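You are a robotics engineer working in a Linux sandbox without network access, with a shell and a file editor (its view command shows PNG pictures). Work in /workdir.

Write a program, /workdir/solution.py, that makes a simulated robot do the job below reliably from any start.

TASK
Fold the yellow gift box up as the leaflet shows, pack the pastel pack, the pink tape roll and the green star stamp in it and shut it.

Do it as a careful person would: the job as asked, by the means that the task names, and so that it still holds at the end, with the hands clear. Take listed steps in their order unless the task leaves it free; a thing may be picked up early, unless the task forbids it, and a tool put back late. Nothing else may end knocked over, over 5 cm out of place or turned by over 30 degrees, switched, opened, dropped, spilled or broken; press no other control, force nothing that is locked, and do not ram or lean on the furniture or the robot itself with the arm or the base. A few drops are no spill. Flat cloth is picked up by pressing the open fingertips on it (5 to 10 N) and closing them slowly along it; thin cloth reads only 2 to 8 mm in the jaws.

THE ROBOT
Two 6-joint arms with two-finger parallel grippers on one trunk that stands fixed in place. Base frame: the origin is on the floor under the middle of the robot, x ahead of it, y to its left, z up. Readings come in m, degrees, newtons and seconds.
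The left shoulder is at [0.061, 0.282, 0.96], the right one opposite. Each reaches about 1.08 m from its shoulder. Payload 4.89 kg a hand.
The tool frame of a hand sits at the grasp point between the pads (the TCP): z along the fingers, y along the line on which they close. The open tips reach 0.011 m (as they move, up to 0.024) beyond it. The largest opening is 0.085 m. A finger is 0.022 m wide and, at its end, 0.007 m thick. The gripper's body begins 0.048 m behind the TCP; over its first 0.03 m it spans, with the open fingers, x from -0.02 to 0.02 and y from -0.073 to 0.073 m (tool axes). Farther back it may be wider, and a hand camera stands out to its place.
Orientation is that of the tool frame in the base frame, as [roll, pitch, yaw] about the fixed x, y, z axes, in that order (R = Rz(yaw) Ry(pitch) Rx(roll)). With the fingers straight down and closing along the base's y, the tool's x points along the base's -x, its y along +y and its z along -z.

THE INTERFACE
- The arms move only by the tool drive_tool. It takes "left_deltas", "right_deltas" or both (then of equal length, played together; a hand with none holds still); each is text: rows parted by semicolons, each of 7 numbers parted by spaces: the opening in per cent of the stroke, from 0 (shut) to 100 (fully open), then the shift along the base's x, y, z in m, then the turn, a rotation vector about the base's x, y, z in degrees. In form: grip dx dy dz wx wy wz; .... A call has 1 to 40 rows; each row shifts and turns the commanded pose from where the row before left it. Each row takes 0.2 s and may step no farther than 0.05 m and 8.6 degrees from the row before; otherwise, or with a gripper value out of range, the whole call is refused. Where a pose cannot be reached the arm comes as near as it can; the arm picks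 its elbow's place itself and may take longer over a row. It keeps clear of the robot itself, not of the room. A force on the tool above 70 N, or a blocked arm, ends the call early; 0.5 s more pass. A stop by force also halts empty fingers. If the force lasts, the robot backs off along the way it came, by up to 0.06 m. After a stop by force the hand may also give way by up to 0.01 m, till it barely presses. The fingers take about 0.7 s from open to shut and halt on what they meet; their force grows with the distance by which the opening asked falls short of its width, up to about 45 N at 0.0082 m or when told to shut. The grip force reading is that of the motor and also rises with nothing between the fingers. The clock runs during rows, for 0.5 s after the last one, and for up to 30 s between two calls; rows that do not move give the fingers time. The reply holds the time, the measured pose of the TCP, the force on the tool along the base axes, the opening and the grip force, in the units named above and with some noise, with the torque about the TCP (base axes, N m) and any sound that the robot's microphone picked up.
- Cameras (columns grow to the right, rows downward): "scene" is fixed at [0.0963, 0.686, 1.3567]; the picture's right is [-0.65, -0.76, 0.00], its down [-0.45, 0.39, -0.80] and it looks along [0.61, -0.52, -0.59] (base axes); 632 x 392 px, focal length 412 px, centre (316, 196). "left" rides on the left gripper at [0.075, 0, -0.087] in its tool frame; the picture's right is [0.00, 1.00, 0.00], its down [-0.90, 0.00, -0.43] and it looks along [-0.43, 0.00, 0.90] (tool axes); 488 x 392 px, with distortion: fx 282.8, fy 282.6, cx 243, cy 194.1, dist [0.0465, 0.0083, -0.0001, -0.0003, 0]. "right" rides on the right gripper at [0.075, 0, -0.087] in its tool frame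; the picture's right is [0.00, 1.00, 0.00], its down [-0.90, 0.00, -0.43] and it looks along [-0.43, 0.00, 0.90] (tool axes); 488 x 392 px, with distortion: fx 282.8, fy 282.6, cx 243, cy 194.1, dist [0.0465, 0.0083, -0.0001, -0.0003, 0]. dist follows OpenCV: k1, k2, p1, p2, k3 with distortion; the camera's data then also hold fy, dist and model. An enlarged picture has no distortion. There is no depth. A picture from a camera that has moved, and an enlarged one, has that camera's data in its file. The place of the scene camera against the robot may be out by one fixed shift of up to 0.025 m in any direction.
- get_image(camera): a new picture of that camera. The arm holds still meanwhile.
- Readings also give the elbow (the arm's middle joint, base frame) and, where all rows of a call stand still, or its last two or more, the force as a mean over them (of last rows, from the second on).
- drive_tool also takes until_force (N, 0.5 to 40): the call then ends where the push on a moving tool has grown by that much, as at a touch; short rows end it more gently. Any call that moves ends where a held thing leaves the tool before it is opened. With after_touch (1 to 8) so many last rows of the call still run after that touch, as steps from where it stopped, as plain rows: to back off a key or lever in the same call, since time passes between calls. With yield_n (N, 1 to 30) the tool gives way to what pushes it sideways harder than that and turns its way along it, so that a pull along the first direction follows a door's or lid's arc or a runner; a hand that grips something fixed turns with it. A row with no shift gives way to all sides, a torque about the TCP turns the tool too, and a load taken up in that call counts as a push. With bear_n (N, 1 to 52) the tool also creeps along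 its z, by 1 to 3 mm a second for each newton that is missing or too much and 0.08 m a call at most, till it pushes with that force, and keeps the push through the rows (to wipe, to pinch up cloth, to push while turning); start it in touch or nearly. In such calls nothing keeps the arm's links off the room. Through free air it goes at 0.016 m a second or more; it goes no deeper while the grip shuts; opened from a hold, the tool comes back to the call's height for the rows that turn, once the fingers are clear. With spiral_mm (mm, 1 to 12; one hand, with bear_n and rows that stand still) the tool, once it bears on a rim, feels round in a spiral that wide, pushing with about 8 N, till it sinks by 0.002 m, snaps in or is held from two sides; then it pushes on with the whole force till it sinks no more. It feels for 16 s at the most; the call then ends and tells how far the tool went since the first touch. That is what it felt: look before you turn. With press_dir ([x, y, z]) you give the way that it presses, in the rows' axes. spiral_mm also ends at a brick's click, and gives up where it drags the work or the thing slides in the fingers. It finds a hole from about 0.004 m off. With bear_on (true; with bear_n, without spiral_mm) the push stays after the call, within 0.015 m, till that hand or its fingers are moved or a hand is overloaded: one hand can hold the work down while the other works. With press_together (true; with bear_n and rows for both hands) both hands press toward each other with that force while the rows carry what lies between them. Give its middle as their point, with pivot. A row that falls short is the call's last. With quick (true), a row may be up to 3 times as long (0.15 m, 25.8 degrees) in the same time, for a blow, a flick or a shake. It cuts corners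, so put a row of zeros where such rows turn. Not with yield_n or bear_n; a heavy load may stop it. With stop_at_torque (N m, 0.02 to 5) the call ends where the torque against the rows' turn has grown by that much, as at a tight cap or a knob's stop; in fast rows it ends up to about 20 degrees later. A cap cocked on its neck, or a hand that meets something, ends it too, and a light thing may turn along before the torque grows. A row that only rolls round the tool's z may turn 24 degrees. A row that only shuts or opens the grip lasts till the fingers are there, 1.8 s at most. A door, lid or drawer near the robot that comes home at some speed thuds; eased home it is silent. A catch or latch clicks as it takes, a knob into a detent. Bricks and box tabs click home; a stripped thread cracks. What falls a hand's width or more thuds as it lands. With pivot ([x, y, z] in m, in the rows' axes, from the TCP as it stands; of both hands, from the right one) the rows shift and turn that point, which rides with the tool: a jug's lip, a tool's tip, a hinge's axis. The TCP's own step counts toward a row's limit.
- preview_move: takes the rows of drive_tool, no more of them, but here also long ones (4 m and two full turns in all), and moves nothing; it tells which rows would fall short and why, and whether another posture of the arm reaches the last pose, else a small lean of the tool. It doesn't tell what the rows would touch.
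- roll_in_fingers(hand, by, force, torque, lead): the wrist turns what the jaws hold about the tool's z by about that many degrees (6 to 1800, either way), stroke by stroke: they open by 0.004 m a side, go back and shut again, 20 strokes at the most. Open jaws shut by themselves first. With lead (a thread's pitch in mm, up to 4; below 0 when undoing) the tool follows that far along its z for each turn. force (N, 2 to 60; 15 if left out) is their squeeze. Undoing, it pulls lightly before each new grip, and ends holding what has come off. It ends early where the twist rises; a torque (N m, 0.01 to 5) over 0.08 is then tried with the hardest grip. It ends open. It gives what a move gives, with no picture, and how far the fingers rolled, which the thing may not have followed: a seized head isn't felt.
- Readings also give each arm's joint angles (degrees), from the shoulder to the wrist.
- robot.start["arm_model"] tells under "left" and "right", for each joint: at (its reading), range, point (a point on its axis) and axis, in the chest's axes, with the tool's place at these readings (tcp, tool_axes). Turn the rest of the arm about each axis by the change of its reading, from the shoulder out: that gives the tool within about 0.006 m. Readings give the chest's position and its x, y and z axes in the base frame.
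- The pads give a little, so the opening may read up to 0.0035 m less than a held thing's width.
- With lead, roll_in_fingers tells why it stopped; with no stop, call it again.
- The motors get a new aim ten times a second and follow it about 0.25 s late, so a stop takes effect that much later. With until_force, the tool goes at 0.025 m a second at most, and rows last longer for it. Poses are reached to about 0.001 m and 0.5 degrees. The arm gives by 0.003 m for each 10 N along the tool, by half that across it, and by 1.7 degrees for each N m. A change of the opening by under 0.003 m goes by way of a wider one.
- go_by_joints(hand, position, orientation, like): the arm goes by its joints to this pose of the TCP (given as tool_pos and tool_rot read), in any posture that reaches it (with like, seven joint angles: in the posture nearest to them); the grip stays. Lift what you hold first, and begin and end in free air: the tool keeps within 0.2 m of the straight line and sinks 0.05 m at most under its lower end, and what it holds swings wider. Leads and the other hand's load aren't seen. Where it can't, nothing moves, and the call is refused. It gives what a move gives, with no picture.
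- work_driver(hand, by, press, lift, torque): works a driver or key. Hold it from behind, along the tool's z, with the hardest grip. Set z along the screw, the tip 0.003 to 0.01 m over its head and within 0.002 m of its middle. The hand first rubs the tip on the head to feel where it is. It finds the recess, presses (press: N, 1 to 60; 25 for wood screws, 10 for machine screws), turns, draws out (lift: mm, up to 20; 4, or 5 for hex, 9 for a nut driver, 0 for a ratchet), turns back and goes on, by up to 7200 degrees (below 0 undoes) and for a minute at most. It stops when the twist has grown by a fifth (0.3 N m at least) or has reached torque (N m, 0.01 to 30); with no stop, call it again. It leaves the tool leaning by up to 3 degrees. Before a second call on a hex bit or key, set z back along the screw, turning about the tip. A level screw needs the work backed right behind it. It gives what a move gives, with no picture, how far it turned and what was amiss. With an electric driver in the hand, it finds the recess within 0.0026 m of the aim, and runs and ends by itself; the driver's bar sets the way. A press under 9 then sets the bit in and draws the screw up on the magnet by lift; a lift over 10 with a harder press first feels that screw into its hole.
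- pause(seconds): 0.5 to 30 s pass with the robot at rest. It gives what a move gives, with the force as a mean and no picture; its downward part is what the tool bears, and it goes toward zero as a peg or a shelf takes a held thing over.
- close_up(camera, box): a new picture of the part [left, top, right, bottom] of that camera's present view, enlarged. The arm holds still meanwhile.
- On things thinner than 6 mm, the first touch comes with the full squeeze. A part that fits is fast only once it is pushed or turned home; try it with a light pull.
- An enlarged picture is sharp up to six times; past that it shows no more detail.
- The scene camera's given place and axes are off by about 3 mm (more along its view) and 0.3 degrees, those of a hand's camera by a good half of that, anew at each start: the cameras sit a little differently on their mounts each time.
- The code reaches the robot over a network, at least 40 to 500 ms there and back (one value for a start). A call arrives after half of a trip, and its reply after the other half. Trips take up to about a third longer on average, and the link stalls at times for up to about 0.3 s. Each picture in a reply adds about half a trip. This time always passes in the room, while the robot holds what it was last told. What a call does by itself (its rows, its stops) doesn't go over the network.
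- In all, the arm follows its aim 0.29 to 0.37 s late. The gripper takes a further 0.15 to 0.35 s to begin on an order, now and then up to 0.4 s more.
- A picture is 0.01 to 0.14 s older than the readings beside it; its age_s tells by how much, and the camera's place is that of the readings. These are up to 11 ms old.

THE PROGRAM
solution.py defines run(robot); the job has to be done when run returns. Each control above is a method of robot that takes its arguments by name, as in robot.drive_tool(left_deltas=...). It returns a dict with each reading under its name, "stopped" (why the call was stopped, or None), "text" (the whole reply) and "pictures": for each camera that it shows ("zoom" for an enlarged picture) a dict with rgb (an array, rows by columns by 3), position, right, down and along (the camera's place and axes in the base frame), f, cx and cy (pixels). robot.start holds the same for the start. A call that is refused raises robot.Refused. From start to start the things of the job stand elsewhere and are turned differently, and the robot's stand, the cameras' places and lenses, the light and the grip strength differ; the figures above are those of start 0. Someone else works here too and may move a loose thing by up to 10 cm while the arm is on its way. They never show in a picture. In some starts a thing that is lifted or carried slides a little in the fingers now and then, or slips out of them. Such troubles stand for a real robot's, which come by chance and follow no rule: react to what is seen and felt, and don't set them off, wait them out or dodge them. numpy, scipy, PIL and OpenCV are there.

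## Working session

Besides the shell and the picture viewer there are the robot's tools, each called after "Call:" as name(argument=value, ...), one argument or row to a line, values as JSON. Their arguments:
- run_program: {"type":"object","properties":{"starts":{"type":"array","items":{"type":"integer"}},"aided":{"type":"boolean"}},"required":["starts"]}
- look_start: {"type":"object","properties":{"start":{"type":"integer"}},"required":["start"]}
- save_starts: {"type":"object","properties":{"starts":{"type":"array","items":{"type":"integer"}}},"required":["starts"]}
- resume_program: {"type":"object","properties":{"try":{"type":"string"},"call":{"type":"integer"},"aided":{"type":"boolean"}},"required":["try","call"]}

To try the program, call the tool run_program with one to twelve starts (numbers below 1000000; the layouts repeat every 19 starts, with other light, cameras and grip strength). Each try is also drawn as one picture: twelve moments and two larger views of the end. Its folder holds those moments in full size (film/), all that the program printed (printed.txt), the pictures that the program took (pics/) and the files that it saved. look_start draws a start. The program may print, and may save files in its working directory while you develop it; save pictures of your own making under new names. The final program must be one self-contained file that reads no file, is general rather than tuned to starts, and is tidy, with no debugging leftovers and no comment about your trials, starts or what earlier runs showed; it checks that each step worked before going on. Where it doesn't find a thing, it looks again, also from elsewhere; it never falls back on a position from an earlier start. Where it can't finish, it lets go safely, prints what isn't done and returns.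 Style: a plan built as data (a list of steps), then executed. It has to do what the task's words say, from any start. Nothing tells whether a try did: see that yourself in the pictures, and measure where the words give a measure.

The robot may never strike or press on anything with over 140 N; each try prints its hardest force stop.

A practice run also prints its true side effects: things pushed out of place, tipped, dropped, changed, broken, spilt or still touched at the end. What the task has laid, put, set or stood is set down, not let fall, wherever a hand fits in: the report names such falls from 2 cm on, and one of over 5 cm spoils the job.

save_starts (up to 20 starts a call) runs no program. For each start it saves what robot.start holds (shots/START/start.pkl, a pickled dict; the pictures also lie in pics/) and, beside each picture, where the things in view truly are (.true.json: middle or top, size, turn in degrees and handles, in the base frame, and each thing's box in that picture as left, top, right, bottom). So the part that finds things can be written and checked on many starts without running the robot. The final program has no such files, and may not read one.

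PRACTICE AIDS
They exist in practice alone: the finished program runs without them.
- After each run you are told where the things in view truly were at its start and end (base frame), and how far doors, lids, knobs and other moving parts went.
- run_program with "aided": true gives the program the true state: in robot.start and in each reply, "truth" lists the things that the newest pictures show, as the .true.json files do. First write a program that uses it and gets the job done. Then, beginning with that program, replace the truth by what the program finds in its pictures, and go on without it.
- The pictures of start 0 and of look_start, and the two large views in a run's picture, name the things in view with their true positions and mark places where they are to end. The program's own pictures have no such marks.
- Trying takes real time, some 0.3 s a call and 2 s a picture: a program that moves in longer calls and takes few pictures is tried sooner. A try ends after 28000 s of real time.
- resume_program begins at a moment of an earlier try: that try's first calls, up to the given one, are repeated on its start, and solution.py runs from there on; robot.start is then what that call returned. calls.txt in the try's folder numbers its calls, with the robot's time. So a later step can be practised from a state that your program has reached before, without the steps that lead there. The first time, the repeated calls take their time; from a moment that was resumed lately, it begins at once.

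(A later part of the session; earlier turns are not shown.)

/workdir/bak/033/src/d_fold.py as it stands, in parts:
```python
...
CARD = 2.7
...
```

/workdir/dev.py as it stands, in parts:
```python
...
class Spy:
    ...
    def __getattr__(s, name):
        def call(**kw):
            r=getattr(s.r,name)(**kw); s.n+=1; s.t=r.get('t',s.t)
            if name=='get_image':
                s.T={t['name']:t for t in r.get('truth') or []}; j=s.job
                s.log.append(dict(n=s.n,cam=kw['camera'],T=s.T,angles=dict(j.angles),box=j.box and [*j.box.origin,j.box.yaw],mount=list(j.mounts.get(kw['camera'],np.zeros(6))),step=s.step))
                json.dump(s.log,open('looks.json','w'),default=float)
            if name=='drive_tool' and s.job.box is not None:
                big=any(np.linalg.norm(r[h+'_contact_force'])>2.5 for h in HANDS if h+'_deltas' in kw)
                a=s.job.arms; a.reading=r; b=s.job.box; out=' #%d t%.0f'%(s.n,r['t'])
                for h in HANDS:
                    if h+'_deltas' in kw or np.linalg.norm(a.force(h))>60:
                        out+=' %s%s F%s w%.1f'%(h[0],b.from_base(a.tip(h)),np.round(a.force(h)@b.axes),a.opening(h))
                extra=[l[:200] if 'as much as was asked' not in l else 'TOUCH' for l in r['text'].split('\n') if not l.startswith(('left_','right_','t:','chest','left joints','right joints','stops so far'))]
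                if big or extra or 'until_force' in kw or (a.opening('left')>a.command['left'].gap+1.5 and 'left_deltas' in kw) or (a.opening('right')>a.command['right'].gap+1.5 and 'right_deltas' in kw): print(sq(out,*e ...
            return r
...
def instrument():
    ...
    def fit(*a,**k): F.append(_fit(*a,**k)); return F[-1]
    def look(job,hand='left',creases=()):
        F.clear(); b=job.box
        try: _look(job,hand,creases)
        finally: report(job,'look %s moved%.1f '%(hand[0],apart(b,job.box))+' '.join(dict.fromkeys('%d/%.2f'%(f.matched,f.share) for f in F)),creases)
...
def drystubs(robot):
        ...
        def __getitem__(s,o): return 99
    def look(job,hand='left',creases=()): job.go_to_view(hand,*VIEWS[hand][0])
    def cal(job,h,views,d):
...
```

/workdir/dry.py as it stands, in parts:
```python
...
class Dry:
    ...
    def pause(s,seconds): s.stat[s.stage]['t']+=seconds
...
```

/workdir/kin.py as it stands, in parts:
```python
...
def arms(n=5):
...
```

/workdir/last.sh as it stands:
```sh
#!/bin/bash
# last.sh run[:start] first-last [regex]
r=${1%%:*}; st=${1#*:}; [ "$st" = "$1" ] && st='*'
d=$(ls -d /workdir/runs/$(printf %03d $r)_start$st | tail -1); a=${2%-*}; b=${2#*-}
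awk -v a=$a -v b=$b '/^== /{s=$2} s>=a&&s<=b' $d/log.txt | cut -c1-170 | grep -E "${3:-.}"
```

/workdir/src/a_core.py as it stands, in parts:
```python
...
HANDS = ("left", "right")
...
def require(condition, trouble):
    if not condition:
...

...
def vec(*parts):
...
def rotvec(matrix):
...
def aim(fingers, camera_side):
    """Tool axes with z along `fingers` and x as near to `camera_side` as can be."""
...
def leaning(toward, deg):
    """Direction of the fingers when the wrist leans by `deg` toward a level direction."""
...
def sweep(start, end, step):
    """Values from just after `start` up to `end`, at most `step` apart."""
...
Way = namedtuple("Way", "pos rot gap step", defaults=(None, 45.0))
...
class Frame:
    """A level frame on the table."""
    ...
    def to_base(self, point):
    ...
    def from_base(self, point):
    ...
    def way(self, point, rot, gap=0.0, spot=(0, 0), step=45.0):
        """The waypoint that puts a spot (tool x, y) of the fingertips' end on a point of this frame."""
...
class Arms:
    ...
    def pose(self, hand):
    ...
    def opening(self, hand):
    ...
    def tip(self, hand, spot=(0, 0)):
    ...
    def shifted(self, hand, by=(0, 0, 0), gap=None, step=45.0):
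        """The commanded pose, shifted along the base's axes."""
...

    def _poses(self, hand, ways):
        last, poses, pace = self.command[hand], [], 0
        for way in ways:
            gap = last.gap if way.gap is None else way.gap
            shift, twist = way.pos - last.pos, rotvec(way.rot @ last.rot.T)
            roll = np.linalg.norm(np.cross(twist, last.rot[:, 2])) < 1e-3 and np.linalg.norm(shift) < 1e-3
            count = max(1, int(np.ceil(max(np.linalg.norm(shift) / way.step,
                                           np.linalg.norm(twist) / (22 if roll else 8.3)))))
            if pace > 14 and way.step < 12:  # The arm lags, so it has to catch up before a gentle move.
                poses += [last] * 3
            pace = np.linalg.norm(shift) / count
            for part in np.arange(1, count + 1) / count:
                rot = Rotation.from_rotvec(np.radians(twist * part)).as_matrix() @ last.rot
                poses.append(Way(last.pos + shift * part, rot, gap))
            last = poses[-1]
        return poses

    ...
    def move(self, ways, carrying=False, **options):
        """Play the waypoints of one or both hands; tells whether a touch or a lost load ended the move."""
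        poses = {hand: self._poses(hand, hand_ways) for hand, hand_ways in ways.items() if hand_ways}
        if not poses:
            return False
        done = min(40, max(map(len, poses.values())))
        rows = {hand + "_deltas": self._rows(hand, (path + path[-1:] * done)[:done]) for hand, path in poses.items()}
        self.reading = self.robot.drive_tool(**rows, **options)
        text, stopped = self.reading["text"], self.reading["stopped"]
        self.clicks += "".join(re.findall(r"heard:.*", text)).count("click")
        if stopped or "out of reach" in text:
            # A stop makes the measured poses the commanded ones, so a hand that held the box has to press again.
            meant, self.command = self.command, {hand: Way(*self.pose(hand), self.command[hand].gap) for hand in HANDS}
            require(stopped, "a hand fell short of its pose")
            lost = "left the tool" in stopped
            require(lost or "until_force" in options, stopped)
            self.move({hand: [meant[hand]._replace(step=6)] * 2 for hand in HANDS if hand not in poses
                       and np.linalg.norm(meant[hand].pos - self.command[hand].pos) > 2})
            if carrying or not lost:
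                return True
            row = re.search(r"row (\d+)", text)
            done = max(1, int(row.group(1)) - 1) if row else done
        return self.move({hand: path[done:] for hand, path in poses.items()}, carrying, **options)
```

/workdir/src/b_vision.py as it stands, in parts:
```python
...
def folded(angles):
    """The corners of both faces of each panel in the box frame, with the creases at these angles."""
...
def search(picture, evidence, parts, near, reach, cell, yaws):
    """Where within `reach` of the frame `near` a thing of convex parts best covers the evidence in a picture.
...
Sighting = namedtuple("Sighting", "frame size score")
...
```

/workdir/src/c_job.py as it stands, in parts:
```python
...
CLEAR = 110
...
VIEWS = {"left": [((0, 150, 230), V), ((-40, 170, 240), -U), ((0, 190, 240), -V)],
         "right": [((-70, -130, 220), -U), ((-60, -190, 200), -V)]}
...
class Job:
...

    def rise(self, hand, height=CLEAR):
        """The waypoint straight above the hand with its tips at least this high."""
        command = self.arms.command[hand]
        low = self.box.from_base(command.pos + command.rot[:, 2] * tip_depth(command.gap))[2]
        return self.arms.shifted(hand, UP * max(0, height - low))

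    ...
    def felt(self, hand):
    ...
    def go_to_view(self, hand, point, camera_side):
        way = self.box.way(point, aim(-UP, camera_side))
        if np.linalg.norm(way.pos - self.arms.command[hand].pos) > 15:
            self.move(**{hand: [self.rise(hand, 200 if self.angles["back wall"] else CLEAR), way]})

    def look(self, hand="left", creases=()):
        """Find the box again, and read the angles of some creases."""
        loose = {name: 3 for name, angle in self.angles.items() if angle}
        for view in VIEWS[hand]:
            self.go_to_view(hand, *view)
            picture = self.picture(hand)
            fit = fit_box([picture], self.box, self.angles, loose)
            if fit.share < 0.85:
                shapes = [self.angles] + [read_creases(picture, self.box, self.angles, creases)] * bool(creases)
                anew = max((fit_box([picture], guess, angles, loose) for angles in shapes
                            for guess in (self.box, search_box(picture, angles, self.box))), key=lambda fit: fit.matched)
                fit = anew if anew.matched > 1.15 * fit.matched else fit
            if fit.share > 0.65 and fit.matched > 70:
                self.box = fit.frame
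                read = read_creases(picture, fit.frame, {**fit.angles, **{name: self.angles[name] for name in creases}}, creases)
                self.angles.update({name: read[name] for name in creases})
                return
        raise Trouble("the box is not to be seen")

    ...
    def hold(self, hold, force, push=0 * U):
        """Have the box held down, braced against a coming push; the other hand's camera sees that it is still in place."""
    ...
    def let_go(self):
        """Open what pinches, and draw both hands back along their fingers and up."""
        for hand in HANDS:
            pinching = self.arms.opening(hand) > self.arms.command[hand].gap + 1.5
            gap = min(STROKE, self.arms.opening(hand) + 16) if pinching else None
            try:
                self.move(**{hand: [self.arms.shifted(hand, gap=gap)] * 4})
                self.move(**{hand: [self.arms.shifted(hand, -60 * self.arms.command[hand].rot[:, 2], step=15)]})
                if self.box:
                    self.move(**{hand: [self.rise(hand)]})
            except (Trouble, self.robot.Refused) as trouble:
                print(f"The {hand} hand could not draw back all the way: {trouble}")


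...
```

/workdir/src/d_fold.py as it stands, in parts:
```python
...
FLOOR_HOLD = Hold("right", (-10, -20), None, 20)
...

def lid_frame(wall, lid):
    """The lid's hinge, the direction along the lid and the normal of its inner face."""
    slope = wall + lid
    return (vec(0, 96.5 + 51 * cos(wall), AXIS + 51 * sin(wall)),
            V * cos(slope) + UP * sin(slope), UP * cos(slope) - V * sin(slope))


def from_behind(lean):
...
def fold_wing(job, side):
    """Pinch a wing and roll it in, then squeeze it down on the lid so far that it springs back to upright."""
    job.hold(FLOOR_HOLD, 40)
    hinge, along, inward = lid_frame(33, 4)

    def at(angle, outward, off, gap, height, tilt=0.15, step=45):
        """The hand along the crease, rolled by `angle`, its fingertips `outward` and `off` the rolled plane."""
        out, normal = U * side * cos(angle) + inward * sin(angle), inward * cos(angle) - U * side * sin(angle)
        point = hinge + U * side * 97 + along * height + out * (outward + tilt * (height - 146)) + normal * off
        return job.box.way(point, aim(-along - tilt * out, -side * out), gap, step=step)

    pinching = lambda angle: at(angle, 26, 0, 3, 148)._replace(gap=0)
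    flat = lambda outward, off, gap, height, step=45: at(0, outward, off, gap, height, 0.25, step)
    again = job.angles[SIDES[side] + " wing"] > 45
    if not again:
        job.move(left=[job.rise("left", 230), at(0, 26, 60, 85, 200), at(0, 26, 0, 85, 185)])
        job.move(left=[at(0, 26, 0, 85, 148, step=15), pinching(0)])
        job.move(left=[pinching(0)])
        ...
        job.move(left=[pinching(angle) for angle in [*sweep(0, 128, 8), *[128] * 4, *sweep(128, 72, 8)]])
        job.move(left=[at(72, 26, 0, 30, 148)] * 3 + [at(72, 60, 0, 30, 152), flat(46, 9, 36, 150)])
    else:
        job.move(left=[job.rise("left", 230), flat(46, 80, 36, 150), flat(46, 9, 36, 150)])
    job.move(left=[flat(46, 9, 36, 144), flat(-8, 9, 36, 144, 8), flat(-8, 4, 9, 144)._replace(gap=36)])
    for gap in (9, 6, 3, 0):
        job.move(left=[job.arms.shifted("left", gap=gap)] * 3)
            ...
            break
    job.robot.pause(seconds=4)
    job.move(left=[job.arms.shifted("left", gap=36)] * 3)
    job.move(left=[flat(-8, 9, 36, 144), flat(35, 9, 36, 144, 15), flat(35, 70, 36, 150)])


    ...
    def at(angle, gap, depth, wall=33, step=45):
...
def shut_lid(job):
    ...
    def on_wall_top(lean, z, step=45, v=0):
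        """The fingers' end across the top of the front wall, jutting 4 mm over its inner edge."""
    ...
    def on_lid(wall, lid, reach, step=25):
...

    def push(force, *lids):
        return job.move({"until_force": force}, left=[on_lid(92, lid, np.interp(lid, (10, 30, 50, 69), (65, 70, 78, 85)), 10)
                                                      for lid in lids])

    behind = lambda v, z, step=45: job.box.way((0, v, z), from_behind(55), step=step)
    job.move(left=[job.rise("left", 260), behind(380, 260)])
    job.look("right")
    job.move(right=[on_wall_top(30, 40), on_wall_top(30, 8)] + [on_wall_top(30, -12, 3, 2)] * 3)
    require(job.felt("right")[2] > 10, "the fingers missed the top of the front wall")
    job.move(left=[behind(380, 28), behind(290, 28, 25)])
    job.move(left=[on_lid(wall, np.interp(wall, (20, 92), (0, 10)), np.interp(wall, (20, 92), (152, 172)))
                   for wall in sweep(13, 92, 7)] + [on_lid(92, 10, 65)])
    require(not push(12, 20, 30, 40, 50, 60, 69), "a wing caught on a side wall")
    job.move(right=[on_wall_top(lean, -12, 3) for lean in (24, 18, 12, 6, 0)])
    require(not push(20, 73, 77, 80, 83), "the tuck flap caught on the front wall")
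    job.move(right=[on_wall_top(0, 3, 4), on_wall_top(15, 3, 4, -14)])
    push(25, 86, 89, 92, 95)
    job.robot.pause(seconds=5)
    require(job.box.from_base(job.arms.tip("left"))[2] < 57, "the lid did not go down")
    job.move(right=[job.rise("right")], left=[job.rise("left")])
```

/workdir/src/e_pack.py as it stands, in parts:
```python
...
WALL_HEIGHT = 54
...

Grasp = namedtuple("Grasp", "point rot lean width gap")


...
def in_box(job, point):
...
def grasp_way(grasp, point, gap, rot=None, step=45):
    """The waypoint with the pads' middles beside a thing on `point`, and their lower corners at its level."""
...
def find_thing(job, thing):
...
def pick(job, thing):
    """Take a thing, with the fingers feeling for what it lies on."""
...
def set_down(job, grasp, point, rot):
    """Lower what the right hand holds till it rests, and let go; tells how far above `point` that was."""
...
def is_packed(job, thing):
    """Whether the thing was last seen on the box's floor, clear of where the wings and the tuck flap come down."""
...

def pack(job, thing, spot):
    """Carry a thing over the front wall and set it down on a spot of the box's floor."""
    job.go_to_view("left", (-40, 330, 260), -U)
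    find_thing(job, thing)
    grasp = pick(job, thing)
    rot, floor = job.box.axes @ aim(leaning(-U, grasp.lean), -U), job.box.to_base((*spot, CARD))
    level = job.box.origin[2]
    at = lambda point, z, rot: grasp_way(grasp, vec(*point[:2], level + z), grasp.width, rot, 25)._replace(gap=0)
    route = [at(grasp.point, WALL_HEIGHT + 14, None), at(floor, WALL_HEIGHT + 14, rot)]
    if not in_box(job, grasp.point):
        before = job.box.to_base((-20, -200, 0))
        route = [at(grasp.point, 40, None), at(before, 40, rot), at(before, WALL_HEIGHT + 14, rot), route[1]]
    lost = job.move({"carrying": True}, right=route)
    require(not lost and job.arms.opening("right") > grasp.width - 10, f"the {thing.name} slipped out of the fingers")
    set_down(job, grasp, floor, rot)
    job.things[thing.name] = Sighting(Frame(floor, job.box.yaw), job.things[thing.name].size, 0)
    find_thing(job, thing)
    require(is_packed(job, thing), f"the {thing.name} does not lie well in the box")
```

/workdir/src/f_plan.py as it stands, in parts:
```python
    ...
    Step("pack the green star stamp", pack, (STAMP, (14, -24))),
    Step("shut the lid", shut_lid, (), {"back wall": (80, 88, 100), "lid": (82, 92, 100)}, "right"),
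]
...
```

View /workdir/tmp/m.png

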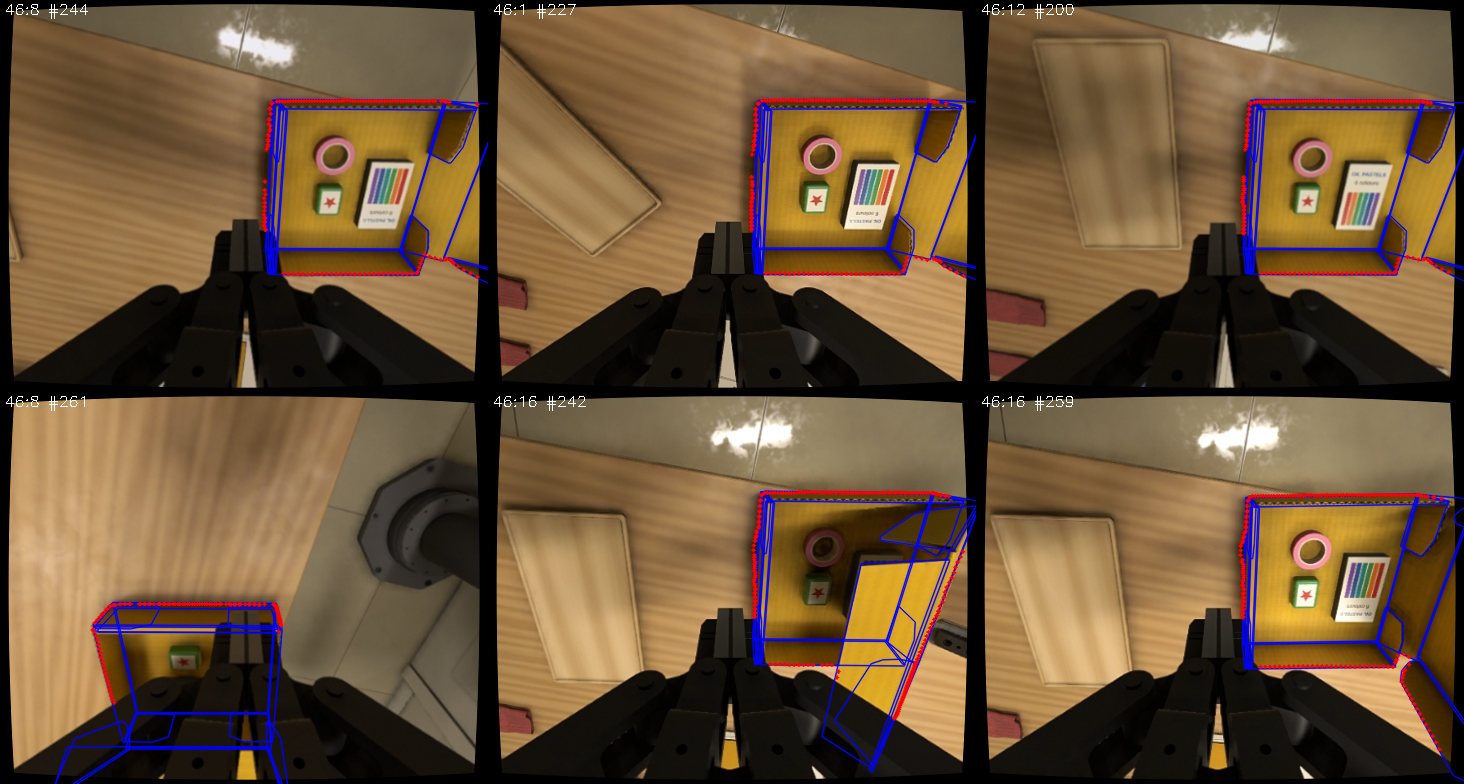

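```bash
cd /workdir; for s in 1 7 16 9 12; do echo start $s; ./last.sh 46:$s 13-14 | grep -v ' r\[' | cut -c1-110; done
```

```text
start 1
== 13 fold the near wing in #117 t350
> look l moved0.4 129/0.98 #119 err[-0 0.5 0.1] +0.1 | bw=32
#124 t370 l[-120.8 256 119.3] F[1 0 -0] w2.6
#125 t371 l[-120.8 256.1 119.2] F[1 -1 -0] w2.6
#126 t378 l[-101.5 242.8 138.7] F[2 3 1] w2.6
#128 t384 l[-87.3 250.9 119.6] F[-4 -1 -1] w35.8
#129 t387 l[-86.4 251 119.4] F[-2 2 0] w12.2
#130 t389 l[-86.1 251.2 119.4] F[-4 3 1] w8.9
> look l moved3.0 135/0.95 #135 err[0.3 0.6 0.1] -0.1 nwg~96 |
== 14 fold the far wing in #135 t402
#137 t409 l[124.7 256.7 119.1] F[-1 -1 -0] w2.7
#138 t410 l[124.7 256.8 119] F[-0 -1 0] w2.7
#139 t416 l[106.1 241.4 138.8] F[-0 1 2] w2.7
#141 t423 l[92.4 252.6 121.9] F[5 3 3] w36.1
#142 t425 l[92.1 251.8 121] F[5 3 2] w8.6
#144 t433 l[92.6 251.9 121.3] F[4 -2 -2] w36.0
> look l moved10.1 86/0.60 91/0.64 130/0.91 #147 err[0.9 1.9 0.1] -0.4 fwg~66 | bw=37 lf=-7
Trouble in 'fold the far wing in': the far wing stands at 66 degrees
> look l moved9.8 110/0.79 92/0.64 132/0.91 #155 err[-0.2 0.2 0.1] +0.3 fwg~62 | fwg=64
== 14 fold the far wing in #155 t452
> look l moved0.7 140/0.98 #157 err[0.1 0.7 0.1] +0.2 |
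#162 t470 l[91.3 251.4 121.5] F[6 0 -1] w36.4
#163 t472 l[90.3 251.7 121.3] F[2 3 2] w12.1
#164 t474 l[90.3 251.8 121.3] F[2 3 2] w9.3
#165 t476 l[90.3 251.8 121.2] F[2 4 2] w4.9
> look l moved2.1 134/0.96 #170 err[0.8 0.3 0.1] +0.3 fwg~101 | bw=34
start 7
== 13 fold the near wing in #121 t337
> look l moved0.2 130/0.96 #123 err[-1.8 1.5 -0.2] -0.1 | bw=32
#127 t354 l[-125.1 257.3 116.6] F[-1 0 1] w2.8
#128 t355 l[-125 257.3 116.6] F[-0 0 1] w2.8
#129 t362 l[-106.7 242.2 136.7] F[-3 -1 1] w2.8
#131 t368 l[-91.3 251.9 119.2] F[-8 2 1] w36.2
#132 t370 l[-90.1 251.7 118.5] F[-5 3 1] w7.5
#134 t377 l[-90.2 252.6 118.8] F[-3 1 -1] w36.0
> look l moved10.4 90/0.62 91/0.63 110/0.77 109/0.77 #137 err[-0.7 -0.5 -0.2] +0.6 nwg~75 | bw=35
Trouble in 'fold the near wing in': the near wing stands at 75 degrees
> look l moved11.7 118/0.81 120/0.90 #145 err[-1.2 1.3 -0.2] -0.1 nwg~61 |
== 13 fold the near wing in #145 t395
> look l moved0.9 135/0.96 #147 err[-0.9 0.8 -0.2] -0.0 |
#151 t409 l[-91 252.4 119.1] F[-5 1 1] w35.9
#152 t411 l[-90.6 252.7 118.7] F[-2 2 2] w10.4
#153 t413 l[-90.2 252.6 119] F[-3 2 0] w7.2
> look l moved2.2 129/0.93 #158 err[-0.6 1.1 -0.2] -0.3 nwg~96 | bw=32 nwg=98
== 14 fold the far wing in #158 t425
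#160 t432 l[122.5 257.7 116.3] F[2 -1 -0] w2.5
#161 t433 l[122.4 257.8 116.2] F[2 -1 -1] w2.5
#162 t439 l[102.6 243 137.1] F[2 3 2] w2.5
#164 t446 l[87.8 253.3 118.6] F[2 -1 -0] w36.0
#165 t448 l[86.9 254.2 117.8] F[2 3 1] w8.6
> look l moved2.2 125/0.91 #170 err[-1.5 0.9 -0.2] -0.1 fwg~95 |
start 16
== 13 fold the near wing in #118 t323
> look l moved0.1 130/0.96 #120 err[-1 2.4 0] -0.5 |
#125 t342 l[-123.7 255.8 118.7] F[1 -0 0] w2.7
#126 t343 l[-123.7 255.8 118.7] F[1 -1 -0] w2.7
#127 t349 l[-107.8 241 137.9] F[-2 2 1] w2.7
#129 t356 l[-93 251.9 121] F[-8 2 2] w36.1
#130 t357 l[-91.6 250.6 120.3] F[-4 2 1] w11.4
#131 t359 l[-91.5 250.7 120] F[-3 1 1] w9.2
#133 t365 l[-93.1 250 119.7] F[-6 -1 -2] w36.7
> look l moved9.9 108/0.78 124/0.91 #136 err[-1.5 2.1 0] -0.5 nwg~58 | bw=37 lf=-2
Trouble in 'fold the near wing in': the near wing stands at 58 degrees
> look l moved12.3 116/0.81 121/0.91 120/0.90 #144 err[-2.1 1.7 0] -0.5 nwg~59 | bw=34
== 13 fold the near wing in #144 t383
> look l moved2.3 134/0.96 #146 err[-1.2 1.4 0] -0.4 |
#151 t398 l[-90.4 252.7 120.8] F[-6 0 -0] w35.9
#152 t401 l[-89.8 253 120.5] F[-3 2 1] w12.9
#153 t403 l[-89.6 253.2 120.4] F[-4 2 1] w9.8
#154 t404 l[-89.4 253.1 120.4] F[-0 2 2] w6.7
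> look l moved3.8 132/0.95 #159 err[-0.6 1.3 0] -0.1 nwg~97 |
== 14 fold the far wing in #159 t416
#161 t423 l[123.4 256.9 118] F[-2 0 -1] w3.1
#162 t424 l[123.5 257.1 117.8] F[-1 1 1] w3.1
#163 t430 l[104.1 242.3 137.9] F[1 -0 -0] w3.1
#165 t436 l[88.5 252.2 120.1] F[3 -1 -0] w35.8
#166 t439 l[88.2 252.5 120.2] F[3 2 1] w11.4
#167 t440 l[87.8 252.6 120.2] F[3 3 2] w8.0
> look l moved2.4 132/0.94 #172 err[-0.8 1 0] +0.1 fwg~97 | bw=32
start 9
== 13 fold the near wing in #156 t405
> look l moved0.2 128/0.97 #158 err[-0.3 1.9 -0] -0.1 | bw=32
#163 t423 l[-124.2 259.7 119.2] F[-1 -0 1] w2.8
#164 t424 l[-124.1 259.7 119.1] F[-1 -2 -0] w2.8
#165 t430 l[-105 244.1 140.2] F[0 1 -0] w2.8
#167 t436 l[-87.9 255.2 121.2] F[-4 -1 -1] w36.4
#168 t438 l[-87.3 255.5 121.2] F[0 2 1] w9.9
> look l moved1.0 136/0.96 #173 err[0.1 1.8 -0] -0.0 nwg~94 |
== 14 fold the far wing in #173 t450
#175 t456 l[124.3 260.7 119.5] F[-0 -1 -1] w2.7
#176 t457 l[124.3 260.7 119.6] F[-0 -1 0] w2.7
#177 t463 l[106.1 245.3 139.9] F[-0 1 2] w2.7
#179 t469 l[92.2 256.3 121.9] F[8 2 2] w36.1
#180 t471 l[91.8 256.3 121] F[8 4 2] w9.3
#182 t478 l[93.3 256.8 121] F[3 -1 -1] w36.3
> look l moved10.4 74/0.50 72/0.48 120/0.90 119/0.88 #185 err[-0.1 3.2 -0] -0.1 fwg~67 | bw=37 lf=-2
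Trouble in 'fold the far wing in': the far wing stands at 67 degrees
> look l moved9.0 97/0.73 90/0.66 119/0.88 #193 err[-1.1 1.4 -0] -0.1 fwg~61 | fwg=64
== 14 fold the far wing in #193 t496
> look l moved1.0 128/0.91 #195 err[-0.8 2 -0] -0.2 |
#199 t511 l[91.1 253.8 121] F[4 -1 -1] w35.9
#200 t513 l[91 254.3 120.3] F[3 3 1] w11.9
> look l moved1.9 118/0.89 #206 err[-0.2 1.4 -0] +0.1 fwg~98 | bw=32
start 12
== 13 fold the near wing in #114 t320
> look l moved0.4 125/0.96 #116 err[0.3 0.1 -0] -0.0 | bw=32
#121 t338 l[-120.1 256.8 119] F[-0 -1 1] w3.0
#122 t339 l[-120.1 256.8 119.1] F[-1 -0 -0] w3.0
#123 t345 l[-101.2 242.9 139] F[3 1 -0] w3.0
#125 t352 l[-87 252.4 120.8] F[-3 -0 -1] w36.2
#126 t354 l[-86.5 252.5 120.3] F[-3 1 0] w5.4
> look l moved2.4 123/0.89 #131 err[-0.1 -0.1 -0] +0.0 nwg~90 |
== 14 fold the far wing in #131 t366
#133 t373 l[124.4 257.1 118.6] F[-0 -1 -0] w2.8
#134 t374 l[124.4 257.1 118.5] F[-1 1 -0] w2.8
#135 t380 l[105.8 241.5 139] F[1 -0 0] w2.8
#137 t387 l[90.5 251.5 119.8] F[4 0 0] w36.0
#138 t389 l[90.1 251.8 119.9] F[3 1 1] w10.5
#139 t392 l[89.4 251.3 119.8] F[2 2 1] w9.9
> look l moved1.7 120/0.92 #144 err[0.2 -1.2 -0] +0.3 fwg~99 |
```

```bash
cd /workdir; ./last.sh 46:9 9-11 | cut -c1-150; grep -h "hardest\|side effect" -i runs/046_start*/printed.txt | head
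```

```text
== 9 raise the front wall #79 t208
#80 t210 l[-1.2 61 2.9] F[-6 -9 42] w0.0
#81 t211 l[-1.2 61.1 3] F[1 -8 38] w0.0
#82 t217 r[-0.6 -214.1 0.1] F[-2 -12 7] w0.0
#83 t218 r[-0.3 -213.4 -0.1] F[-2 -16 8] w0.0
#84 t222 r[0.1 -198.6 38] F[-1 -12 6] w0.0
#87 t235 r[-0.5 -58.1 49.5] F[0 -1 5] w0.0
> look r moved2.0 172/0.93 #91 err[-0.5 -0 -0] +0.2 fw~50 wt~54 | fw=51 iw=12 wt=47
== 10 roll the inner wall over #91 t243
#92 t245 l[-1.3 61.1 3.3] F[-2 -4 38] w0.0
#93 t250 r[9.2 -75 80.5] F[2 -3 0] w85.0
#94 t257 r[8.7 -82.7 16.6] F[1 0 4] w33.1
#95 t259 r[9.3 -86.3 16.8] F[-2 -6 4] w20.2
#96 t261 r[8.5 -90 17.2] F[5 9 0] w14.0
#97 t263 r[8.5 -92.4 17.4] F[-2 -4 6] w11.3
#98 t265 r[9.1 -93.9 16.9] F[-3 -11 9] w15.4 heard: click, click
#99 t267 r[8.9 -92.2 17.6] F[-0 -1 -1] w29.9 right hand out of reach, approached as far as the arm can: row 1 (row 1: the arm can't take that pose fro
Trouble in 'roll the inner wall over': a hand fell short of its pose
#100 t269 l[-0.4 64 3.1] F[-0 2 37] w0.0
> look r moved8.2 148/0.80 148/0.81 #107 err[-0.1 -0.6 -0] +0.3 fw~89 wt~90 iw~90 | fw=90 iw=98 wt=81
== 9 raise the front wall #107 t278
> look r moved0.2 151/0.82 152/0.83 #109 err[-0.1 -0.7 -0] +0.4 |
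#110 t289 l[-1.5 59.5 4.4] F[-0 1 6] w0.0 stopped in row 13 (left hand): the force on the tool passed its limit at 81 N (the readings are from after t
Trouble in 'raise the front wall': stopped in row 13 (left hand): the force on the tool passed its limit at 81 N (the readings are from after the stop
> look r moved0.8 114/0.68 115/0.68 168/0.84 #118 err[0.6 -1.7 -0] +0.1 fw~84 wt~54 | fw=90 wt=81
== 9 raise the front wall #118 t298
> look r moved0.2 160/0.80 152/0.77 #120 err[0.7 -1.6 -0] +0.0 |
#121 t305 l[-0.8 58.5 3.1] F[-1 -8 38] w0.0
#122 t311 r[-1.6 -209.9 -0.2] F[1 -3 3] w0.0
#123 t312 r[-1.7 -205.3 -0.2] F[1 -2 4] w0.0
#124 t314 r[-1.3 -201.2 -0.1] F[-1 -2 5] w0.0
#125 t315 r[-0.8 -196.4 -0.1] F[0 -3 5] w0.0
#126 t317 r[-0.8 -192.2 -0.3] F[0 -3 7] w0.0
> look r moved1.6 120/0.69 113/0.68 163/0.78 164/0.80 #133 err[0.6 -0.1 -0] +0.1 fw~84 wt~54 | fw=90 wt=81
== 10 roll the inner wall over #133 t338
#136 t354 r[9.9 -90 16.8] F[-1 -15 0] w10.7
#137 t355 r[9.9 -91.8 16.4] F[3 -3 2] w14.9
> look r moved3.9 159/0.87 #141 err[-0.1 -0.9 -0] +0.1 fw~89 wt~90 iw~90 | fw=90 iw=95 wt=84
== 11 turn the box #141 t364
#142 t369 r[-2 -92.8 18.5] F[0 -1 0] w9.8
#143 t370 r[-2.1 -92.8 18.5] F[2 0 0] w9.8
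#145 t378 r[12.2 -212.8 20.6] F[0 0 -1] w9.8
> look l moved1.9 133/0.96 #147 err[-0.3 1.4 -0] -0.1 |
```

```bash
cd /workdir; grep -h "out of reach" runs/*/log.txt runs/*/printed.txt 2>/dev/null | cut -c1-330 | head -8; grep -h "reach" runs/046_start9/calls.txt | cut -c1-400 | head -3; sed -n 97,101p runs/046_start9/calls.txt | cut -c1-300; for s in 1 3 7 8 9 12 16 17; do ./last.sh 46:$s 11-19 'look l' | grep -o 'err\[[^]]*\] [+-][0-9.]*' | tail -2 | tr '\n' ' '; ./last.sh 46:$s 0-19 'cal' | grep -o 'err\[[^]]*\] [+-][0-9.]*' | tr '\n' ' '; echo; done
```

```text
#255 t700 l[-0.8 173.5 268.7] F[-0 -0 -0] w0.0 left hand out of reach, approached as far as the arm can: row 12 (row 12: joint 6 at its end (1 is at the shoulder); short by 0.004 m and 8.0 degrees)
#127 t344 r[8.6 -83.9 38.6] F[0 1 0] w30.4 right hand out of reach, approached as far as the arm can: row 1 (row 1: the arm can't take that pose from this posture; short by 0.0 m and 3.0 degrees)
#100 t274 r[10.6 -92.8 19.1] F[-0 0 -1] w29.9 right hand out of reach, approached as far as the arm can: row 1 (row 1: the arm can't take that pose from this posture; short by 0.0 m and 3.0 degrees)
#99 t267 r[8.9 -92.2 17.6] F[-0 -1 -1] w29.9 right hand out of reach, approached as far as the arm can: row 1 (row 1: the arm can't take that pose from this posture; short by 0.0 m and 4.0 degrees)
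[photo] t=4.2 rt=5 | l tip[-99.7 150.2 199. ] F[-0.8  0.3 -0.7] err[ 0.3  0.3 -1. ] w0.0 | r tip[ -97.  -118.7  335.5] F[-0.3 -0.3  0.5] err[  5.7 -21.3  -2.1] w85.3 ['right hand out of reach, approached as far as the arm can: row 16 (row 16: joint 4 at its end (1 is at the shoulder); short by 0.005 m and 2.0 degrees)']
[approach] t=14.3 rt=21 | l tip[-91.7 148.2 191. ] F[-0.1  0.6 -0.2] err[-91.6  23.2 179. ] w0.0 | r tip[ -97.7 -119.2  334.7] F[ 0.1  0.  -0.2] err[ 68.  -41.7 102.9] w0.1 ['right hand out of reach, approached as far as the arm can: row 1 (row 1: joint 4 at its end (1 is at the shoulder); short by 0.005 m and 7.0 degrees)']
[] t=15.8 rt=24 | r tip[ -98.6 -105.2  301. ] F[0.7 0.  0.7] err[ 67.3 -77.7 261.2] w0.1 ['right hand out of reach, approached as far as the arm can: row 2 (row 2: joint 4 at its end (1 is at the shoulder); short by 0.037 m and 1.0 degrees)']
[lift25] t=31.7 rt=48 | r tip[ -86.  -106.5  302.6] F[ 0.4 -0.6 -0.4] err[-3.6 -1.5 -7.8] w0.1 ['right hand out of reach, approached as far as the arm can: row 3 (row 3: joint 4 at its end (1 is at the shoulder); short by 0.005 m and 1.0 degrees)']
97 263.2 s drive_tool
98 265.1 s drive_tool
99 267.3 s drive_tool
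100 268.8 s drive_tool
101 270.5 s drive_tool
err[0.8 0.3 0.1] +0.3 err[0.2 -0.6 0.1] -0.2 err[1.1 -0.1 0.1] -0.2 err[1 -0.3 0.1] +0.1 
err[-0.3 -0.3 0.2] -0.0 err[0.6 -1.2 0.2] +0.1 err[1.1 -1.1 0.2] +0.1 err[1.3 -1.2 0.2] +0.1 
err[-1.5 0.9 -0.2] -0.1 err[-1.4 -0.1 -0.2] +0.0 err[-1.5 0.6 -0.2] -0.0 err[-0.7 -0.9 -0.2] -0.1 
err[-0.6 0.7 -0.1] -0.2 err[-0.2 0.7 -0.1] -0.2 err[-0.3 -0.1 -0] +0.1 err[0.4 0.6 -0.1] +0.2 
err[-0.2 1.4 -0] +0.1 err[0.1 1.2 -0] -0.1 err[-0.1 0.9 -0] -0.3 err[0.5 1.3 -0] -0.2 
err[0.2 -1.2 -0] +0.3 err[0.8 -0.4 -0] -0.1 err[0.9 -1.2 -0] -0.2 err[0.8 -1.5 -0] +0.1 
err[-0.8 1 0] +0.1 err[-0.6 0.9 0] +0.2 err[-0.3 -0.2 0] +0.0 err[-1.1 -0.5 0] -0.0 
err[0.1 -0.8 -0.1] -0.3 err[-0.1 -1.7 -0.1] -0.2 err[0.4 -1.3 -0.1] -0.1 err[0.8 -2.2 -0.1] -0.0 
```

```bash
cd /workdir; python3 - <<'EOF'
import re
def sub(fn,a,b):
    s=open(fn).read(); assert s.count(a)==1,(fn,a,s.count(a)); open(fn,'w').write(s.replace(a,b))
s=open('src/a_core.py').read()
i=s.index("        if stopped or \"out of reach\" in text:")
s=s[:i]+'''        short, row = re.search(r"short by ([\\d.]+) m and ([\\d.]+) degrees", text), re.search(r"row (\\d+)", text)
        if stopped:
            # A stop makes the measured poses the commanded ones, so a hand that held the box has to press again.
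            meant = dict(self.command)
            self.settle(HANDS)
            lost = "left the tool" in stopped
            require(lost or "until_force" in options, stopped)
            self.move({hand: [meant[hand]._replace(step=6)] * 2 for hand in HANDS if hand not in poses
                       and np.linalg.norm(meant[hand].pos - self.command[hand].pos) > 2})
            if carrying or not lost:
                return True
            done = max(1, int(row.group(1)) - 1) if row else done
        elif short:
            self.settle(poses)
            require(float(short.group(1)) < 0.005 and float(short.group(2)) < 7, "a hand fell short of its pose")
            done = int(row.group(1))
        return self.move({hand: path[done:] for hand, path in poses.items()}, carrying, **options)
'''
s=s.replace('''    def _poses(self, hand, ways):''','''    def settle(self, hands):
        """Take the poses that these hands have as the commanded ones."""
        self.command.update({hand: Way(*self.pose(hand), self.command[hand].gap) for hand in hands})

    def _poses(self, hand, ways):''')
open('src/a_core.py','w').write(s)

sub('src/c_job.py','''    def rise(self, hand, height=CLEAR):
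        """The waypoint straight above the hand with its tips at least this high."""
''','''    def headroom(self):
        """A height at which the fingertips pass over the box."""
        return CLEAR + max(0, folded(self.angles)["tuck flap"][:, 2].max() - 60)

    def rise(self, hand, height=CLEAR):
        """The waypoint straight above the hand with its tips at least this high."""
''')
sub('src/c_job.py','''self.rise(hand, 200 if self.angles["back wall"] else CLEAR), way]''','''self.rise(hand, self.headroom()), way]''')
sub('src/c_job.py','''    def look(self, hand="left", creases=()):
        """Find the box again, and read the angles of some creases."""
        loose = {name: 3 for name, angle in self.angles.items() if angle}
        for view in VIEWS[hand]:''','''    def look(self, hand="left", creases=(), views=None):
        """Find the box again, and read the angles of some creases."""
        loose = {name: 3 for name, angle in self.angles.items() if angle}
        for view in views or VIEWS[hand]:''')
sub('src/c_job.py','''                if self.box:
                    self.move(**{hand: [self.rise(hand)]})
''','''                if self.box:
                    self.move(**{hand: [self.rise(hand, self.headroom())._replace(step=25)] * 4})
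                self.arms.settle([hand])
''')
sub('src/d_fold.py','''    job.hold(FLOOR_HOLD, 40)
    hinge, along''','''    job.hold(FLOOR_HOLD, 45)
    hinge, along''')
sub('src/d_fold.py','''[at(72, 60, 0, 30, 152), flat(46, 9, 36, 150)])
    else:
        job.move(left=[job.rise("left", 230), flat(46, 80, 36, 150), flat(46, 9, 36, 150)])
    job.move(left=[flat(46, 9, 36, 144), flat(-8, 9, 36, 144, 8), flat(-8, 4, 9, 144)._replace(gap=36)])
''','''[at(72, 60, 0, 30, 152), flat(50, 0, 50, 150)])
    else:
        job.move(left=[job.rise("left", 230), flat(50, 80, 50, 150), flat(50, 0, 50, 150)])
    job.move(left=[flat(50, 0, 50, 144), flat(-8, 0, 50, 144, 8), flat(-8, 2, 9, 144)._replace(gap=50)])
''')
sub('src/d_fold.py','''    job.move(left=[job.arms.shifted("left", gap=36)] * 3)
    job.move(left=[flat(-8, 9, 36, 144), flat(35, 9, 36, 144, 15), flat(35, 70, 36, 150)])''','''    job.move(left=[job.arms.shifted("left", gap=50)] * 3)
    job.move(left=[flat(-8, 4, 50, 144), flat(35, 4, 50, 144, 15), flat(35, 70, 50, 150)])''')
s=open('src/d_fold.py').read()
i=s.index("    def push(force, *lids):")
s=s[:i]+'''    def push(force, *lids):
        return job.move({"until_force": force}, left=[on_lid(92, lid, np.interp(lid, (10, 50, 67), (30, 55, 85)), 10) for lid in lids])

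    behind = lambda v, z, step=45: job.box.way((0, v, z), from_behind(55), step=step)
    job.move(left=[job.rise("left", 260), behind(380, 260)])
    job.look("right", ("back wall", "lid") if job.angles["lid"] > 20 else (), [OVER_FRONT_WALL, *VIEWS["right"]])
    job.move(right=[on_wall_top(30, 40), on_wall_top(30, 8)] + [on_wall_top(30, -12, 3, 1)] * 3)
    require(job.felt("right")[2] > 10, "the fingers missed the top of the front wall")
    job.move(left=[behind(380, 28), behind(290, 28, 25)])
    # The back wall has to stand before the lid bends, or the wings land on the ears; so the finger moves near the crease.
    job.move(left=[on_lid(wall, wall / 12, 150 + wall / 4) for wall in sweep(13, 75, 7)]
             + [on_lid(75, 6, 30), on_lid(92, 10, 30, 8)])
    require(not push(16, 20, 30, 40, 50, 60), "a wing caught on a side wall")
    push(7, 67)
    job.move(right=[on_wall_top(lean, -12, 3) for lean in (24, 17, 10)])
    require(not push(22, 71, 75, 78, 81), "the tuck flap caught on the front wall")
    job.move(right=[on_wall_top(10, 3, 4), on_wall_top(15, 3, 4, -14)])
    push(25, 86, 89, 92, 95)
    job.robot.pause(seconds=5)
    require(job.box.from_base(job.arms.tip("left"))[2] < 57, "the lid did not go down")
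    job.move(right=[job.rise("right")], left=[job.rise("left")])
'''
s=s.replace('''def lid_frame(wall, lid):''','''# From here the front wall hides its own shadow, which looks like card.
OVER_FRONT_WALL = ((-70, -40, 230), -U)


def lid_frame(wall, lid):''')
open('src/d_fold.py','w').write(s)
sub('src/f_plan.py','''"lid": (82, 92, 100)}, "right"),''','''"lid": (82, 92, 100)}),''')
s=open('src/e_pack.py').read()
i=s.index("def pack(job, thing, spot):")
s=s[:i]+'''def pack(job, thing, spot):
    """Carry a thing over the front wall and set it down on a spot of the box's floor."""
    def carry(*stops):
        ways = [grasp_way(grasp, vec(*point[:2], job.box.origin[2] + z), grasp.width, rot, 25)._replace(gap=0)
                for point, z, rot in stops]
        lost = job.move({"carrying": True}, right=ways)
        require(not lost and job.arms.opening("right") > grasp.width - 10, f"the {thing.name} slipped out of the fingers")

    job.look(views=ASIDE)
    find_thing(job, thing)
    grasp, over = pick(job, thing), WALL_HEIGHT + 14
    square = lambda: job.box.axes @ aim(leaning(-U, grasp.lean), -U)
    if in_box(job, grasp.point):
        carry((grasp.point, over, None))
    else:
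        before = job.box.to_base((-20, -200, 0))
        carry((grasp.point, 40, None), (before, 40, square()))
        job.look(views=ASIDE)
        carry((before, over, square()))
    floor = job.box.to_base((*spot, CARD))
    carry((floor, over, square()))
    set_down(job, grasp, floor, square())
    job.things[thing.name] = Sighting(Frame(floor, job.box.yaw), job.things[thing.name].size, 0)
    find_thing(job, thing)
    job.look(views=ASIDE)
    require(is_packed(job, thing), f"the {thing.name} does not lie well in the box")
'''
s=s.replace('''
Grasp = namedtuple''','''# Views of the left camera that leave the right hand room over the box.
ASIDE = [((-40, 300, 280), V), ((-60, 320, 280), -V)]

Grasp = namedtuple''')
open('src/e_pack.py','w').write(s)
s=open('dev.py').read()
s=s.replace("def look(job,hand='left',creases=()):\n        F.clear(); b=job.box\n        try: _look(job,hand,creases)","def look(job,hand='left',creases=(),views=None):\n        F.clear(); b=job.box\n        try: _look(job,hand,creases,views)")
s=s.replace("def look(job,hand='left',creases=()): job.go_to_view(hand,*VIEWS[hand][0])","def look(job,hand='left',creases=(),views=None): job.go_to_view(hand,*(views or VIEWS[hand])[0])")
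s=s.replace("                if big or extra","""                for h in HANDS:
                    if h+'_deltas' in kw and not big and not r['stopped']:
                        d=np.linalg.norm(a.pose(h)[0]-a.command[h].pos); w=np.linalg.norm(rotvec(a.pose(h)[1]@a.command[h].rot.T))
                        if d>4 or w>2: extra.append('LAG %s %.1f %.1f'%(h[0],d,w))
                if big or extra""")
open('dev.py','w').write(s)
EOF
grep -l "joint 6 at its end" runs/04*/log.txt; python3 b.py 0-19; python3 dry.py; rm -f log.txt
```

```text
runs/045_start1/log.txt
                    0        1        5        7        8        9        12       16       x        x        x       
0 find blank        355/88   264/97   335/85   349/88   408/92   330/96   327/98   467/85   264/97   408/92   408/92   (8, 8) w2 80 t 1
1 measure blank     158/25   159/39   159/79   159/29   158/48   158/47   159/58   158/42   158/22   158/48   159/82   (7, 8) w2 61 t 22
2 raise near side    60/80    61/60    61/88    60/73    61/46    60/99    61/90    60/60    61/42    59/60    59/93   (8, 4) w2 80 t 31
3 draw box near     117/19   121/39   119/71   116/23   120/56   115/42   119/50   116/39   121/25   114/41   113/76   (4, 7) w2 61 t 24
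4 raise far side     73/51    73/50    73/68    73/48    73/41    73/65    73/63    73/42    73/47    73/41    73/65   (8, 8) w2 79 t 38
5 fold far back ea   70/65    71/65    71/82    71/64    70/62    71/81    71/81    71/62    71/65    71/61    71/80   (8, 8) w2 80 t 18
6 fold near back e   37/85    37/85    37/99    35/85    30/84    41/97    42/97    31/84    38/85    30/84    35/98   (8, 7) w2 80 t 18
7 fold far front e   46/57    47/56    47/70    47/52    47/42    47/71    47/69    47/44    47/55    47/42    47/65   (8, 8) w2 66 t 27
8 fold near front    92/40    92/41    92/72    92/51    92/66    91/54    91/51    92/64    92/33    92/65    92/79   (8, 7) w2 60 t 34
9 raise front wall   67/38    67/39    67/71    67/50    67/65    67/53    67/50    67/63    67/30    67/64    67/78   (8, 8) w2 67 t 33
10 roll inner wall   47/29    48/30    48/68    48/45    48/62    47/45    48/42    47/61    48/15    47/62    48/77   (8, 8) w2 51 t 26
11 turn box          67/38    68/39    68/71    68/50    68/64    68/52    68/50    67/63    68/30    68/64    69/78   (8, 11) w2 60 t 14
12 raise back wall  104/70   104/70   104/86   104/73   104/73   104/81   104/79   104/73   104/66   104/73   104/86   (10, 5) w2 43 t 33
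13 fold near wing i 116/63   116/64   118/80   115/67   115/67   118/75   119/73   115/66   117/59   115/66   118/80   (7, 5) w2 37 t 44
14 fold far wing in 154/57   154/57   156/77   154/59   154/59   156/72   157/71   153/59   155/54   153/59   156/77   (7, 4) w2 44 t 35
15 fold tuck flap i  41/89    42/89    43/102   41/89    41/89    43/99    44/98    41/89    42/87    41/89    43/102  (5, 5) w2 17 t 25
16 pack pastel pack 154/30   154/31   155/55   154/36   154/36   155/47   156/44   154/36   155/19   153/36   155/55   (7, 4) w2 68 t 35
17 pack pink tape r 173/30   173/31   173/55   173/36   173/36   172/47   173/44   173/36   173/19   173/36   173/55   (7, 4) w2 70 t 33
18 pack green star  223/27   222/41   221/63   222/45   222/45   221/49   221/49   222/45   222/34   221/45   221/63   (7, 4) w2 68 t 35
19 shut lid          68/36    68/37    68/60    67/41    67/41    67/53    68/50    67/41    68/28    67/41    67/60   (8, 7) w2 39 t 49
```

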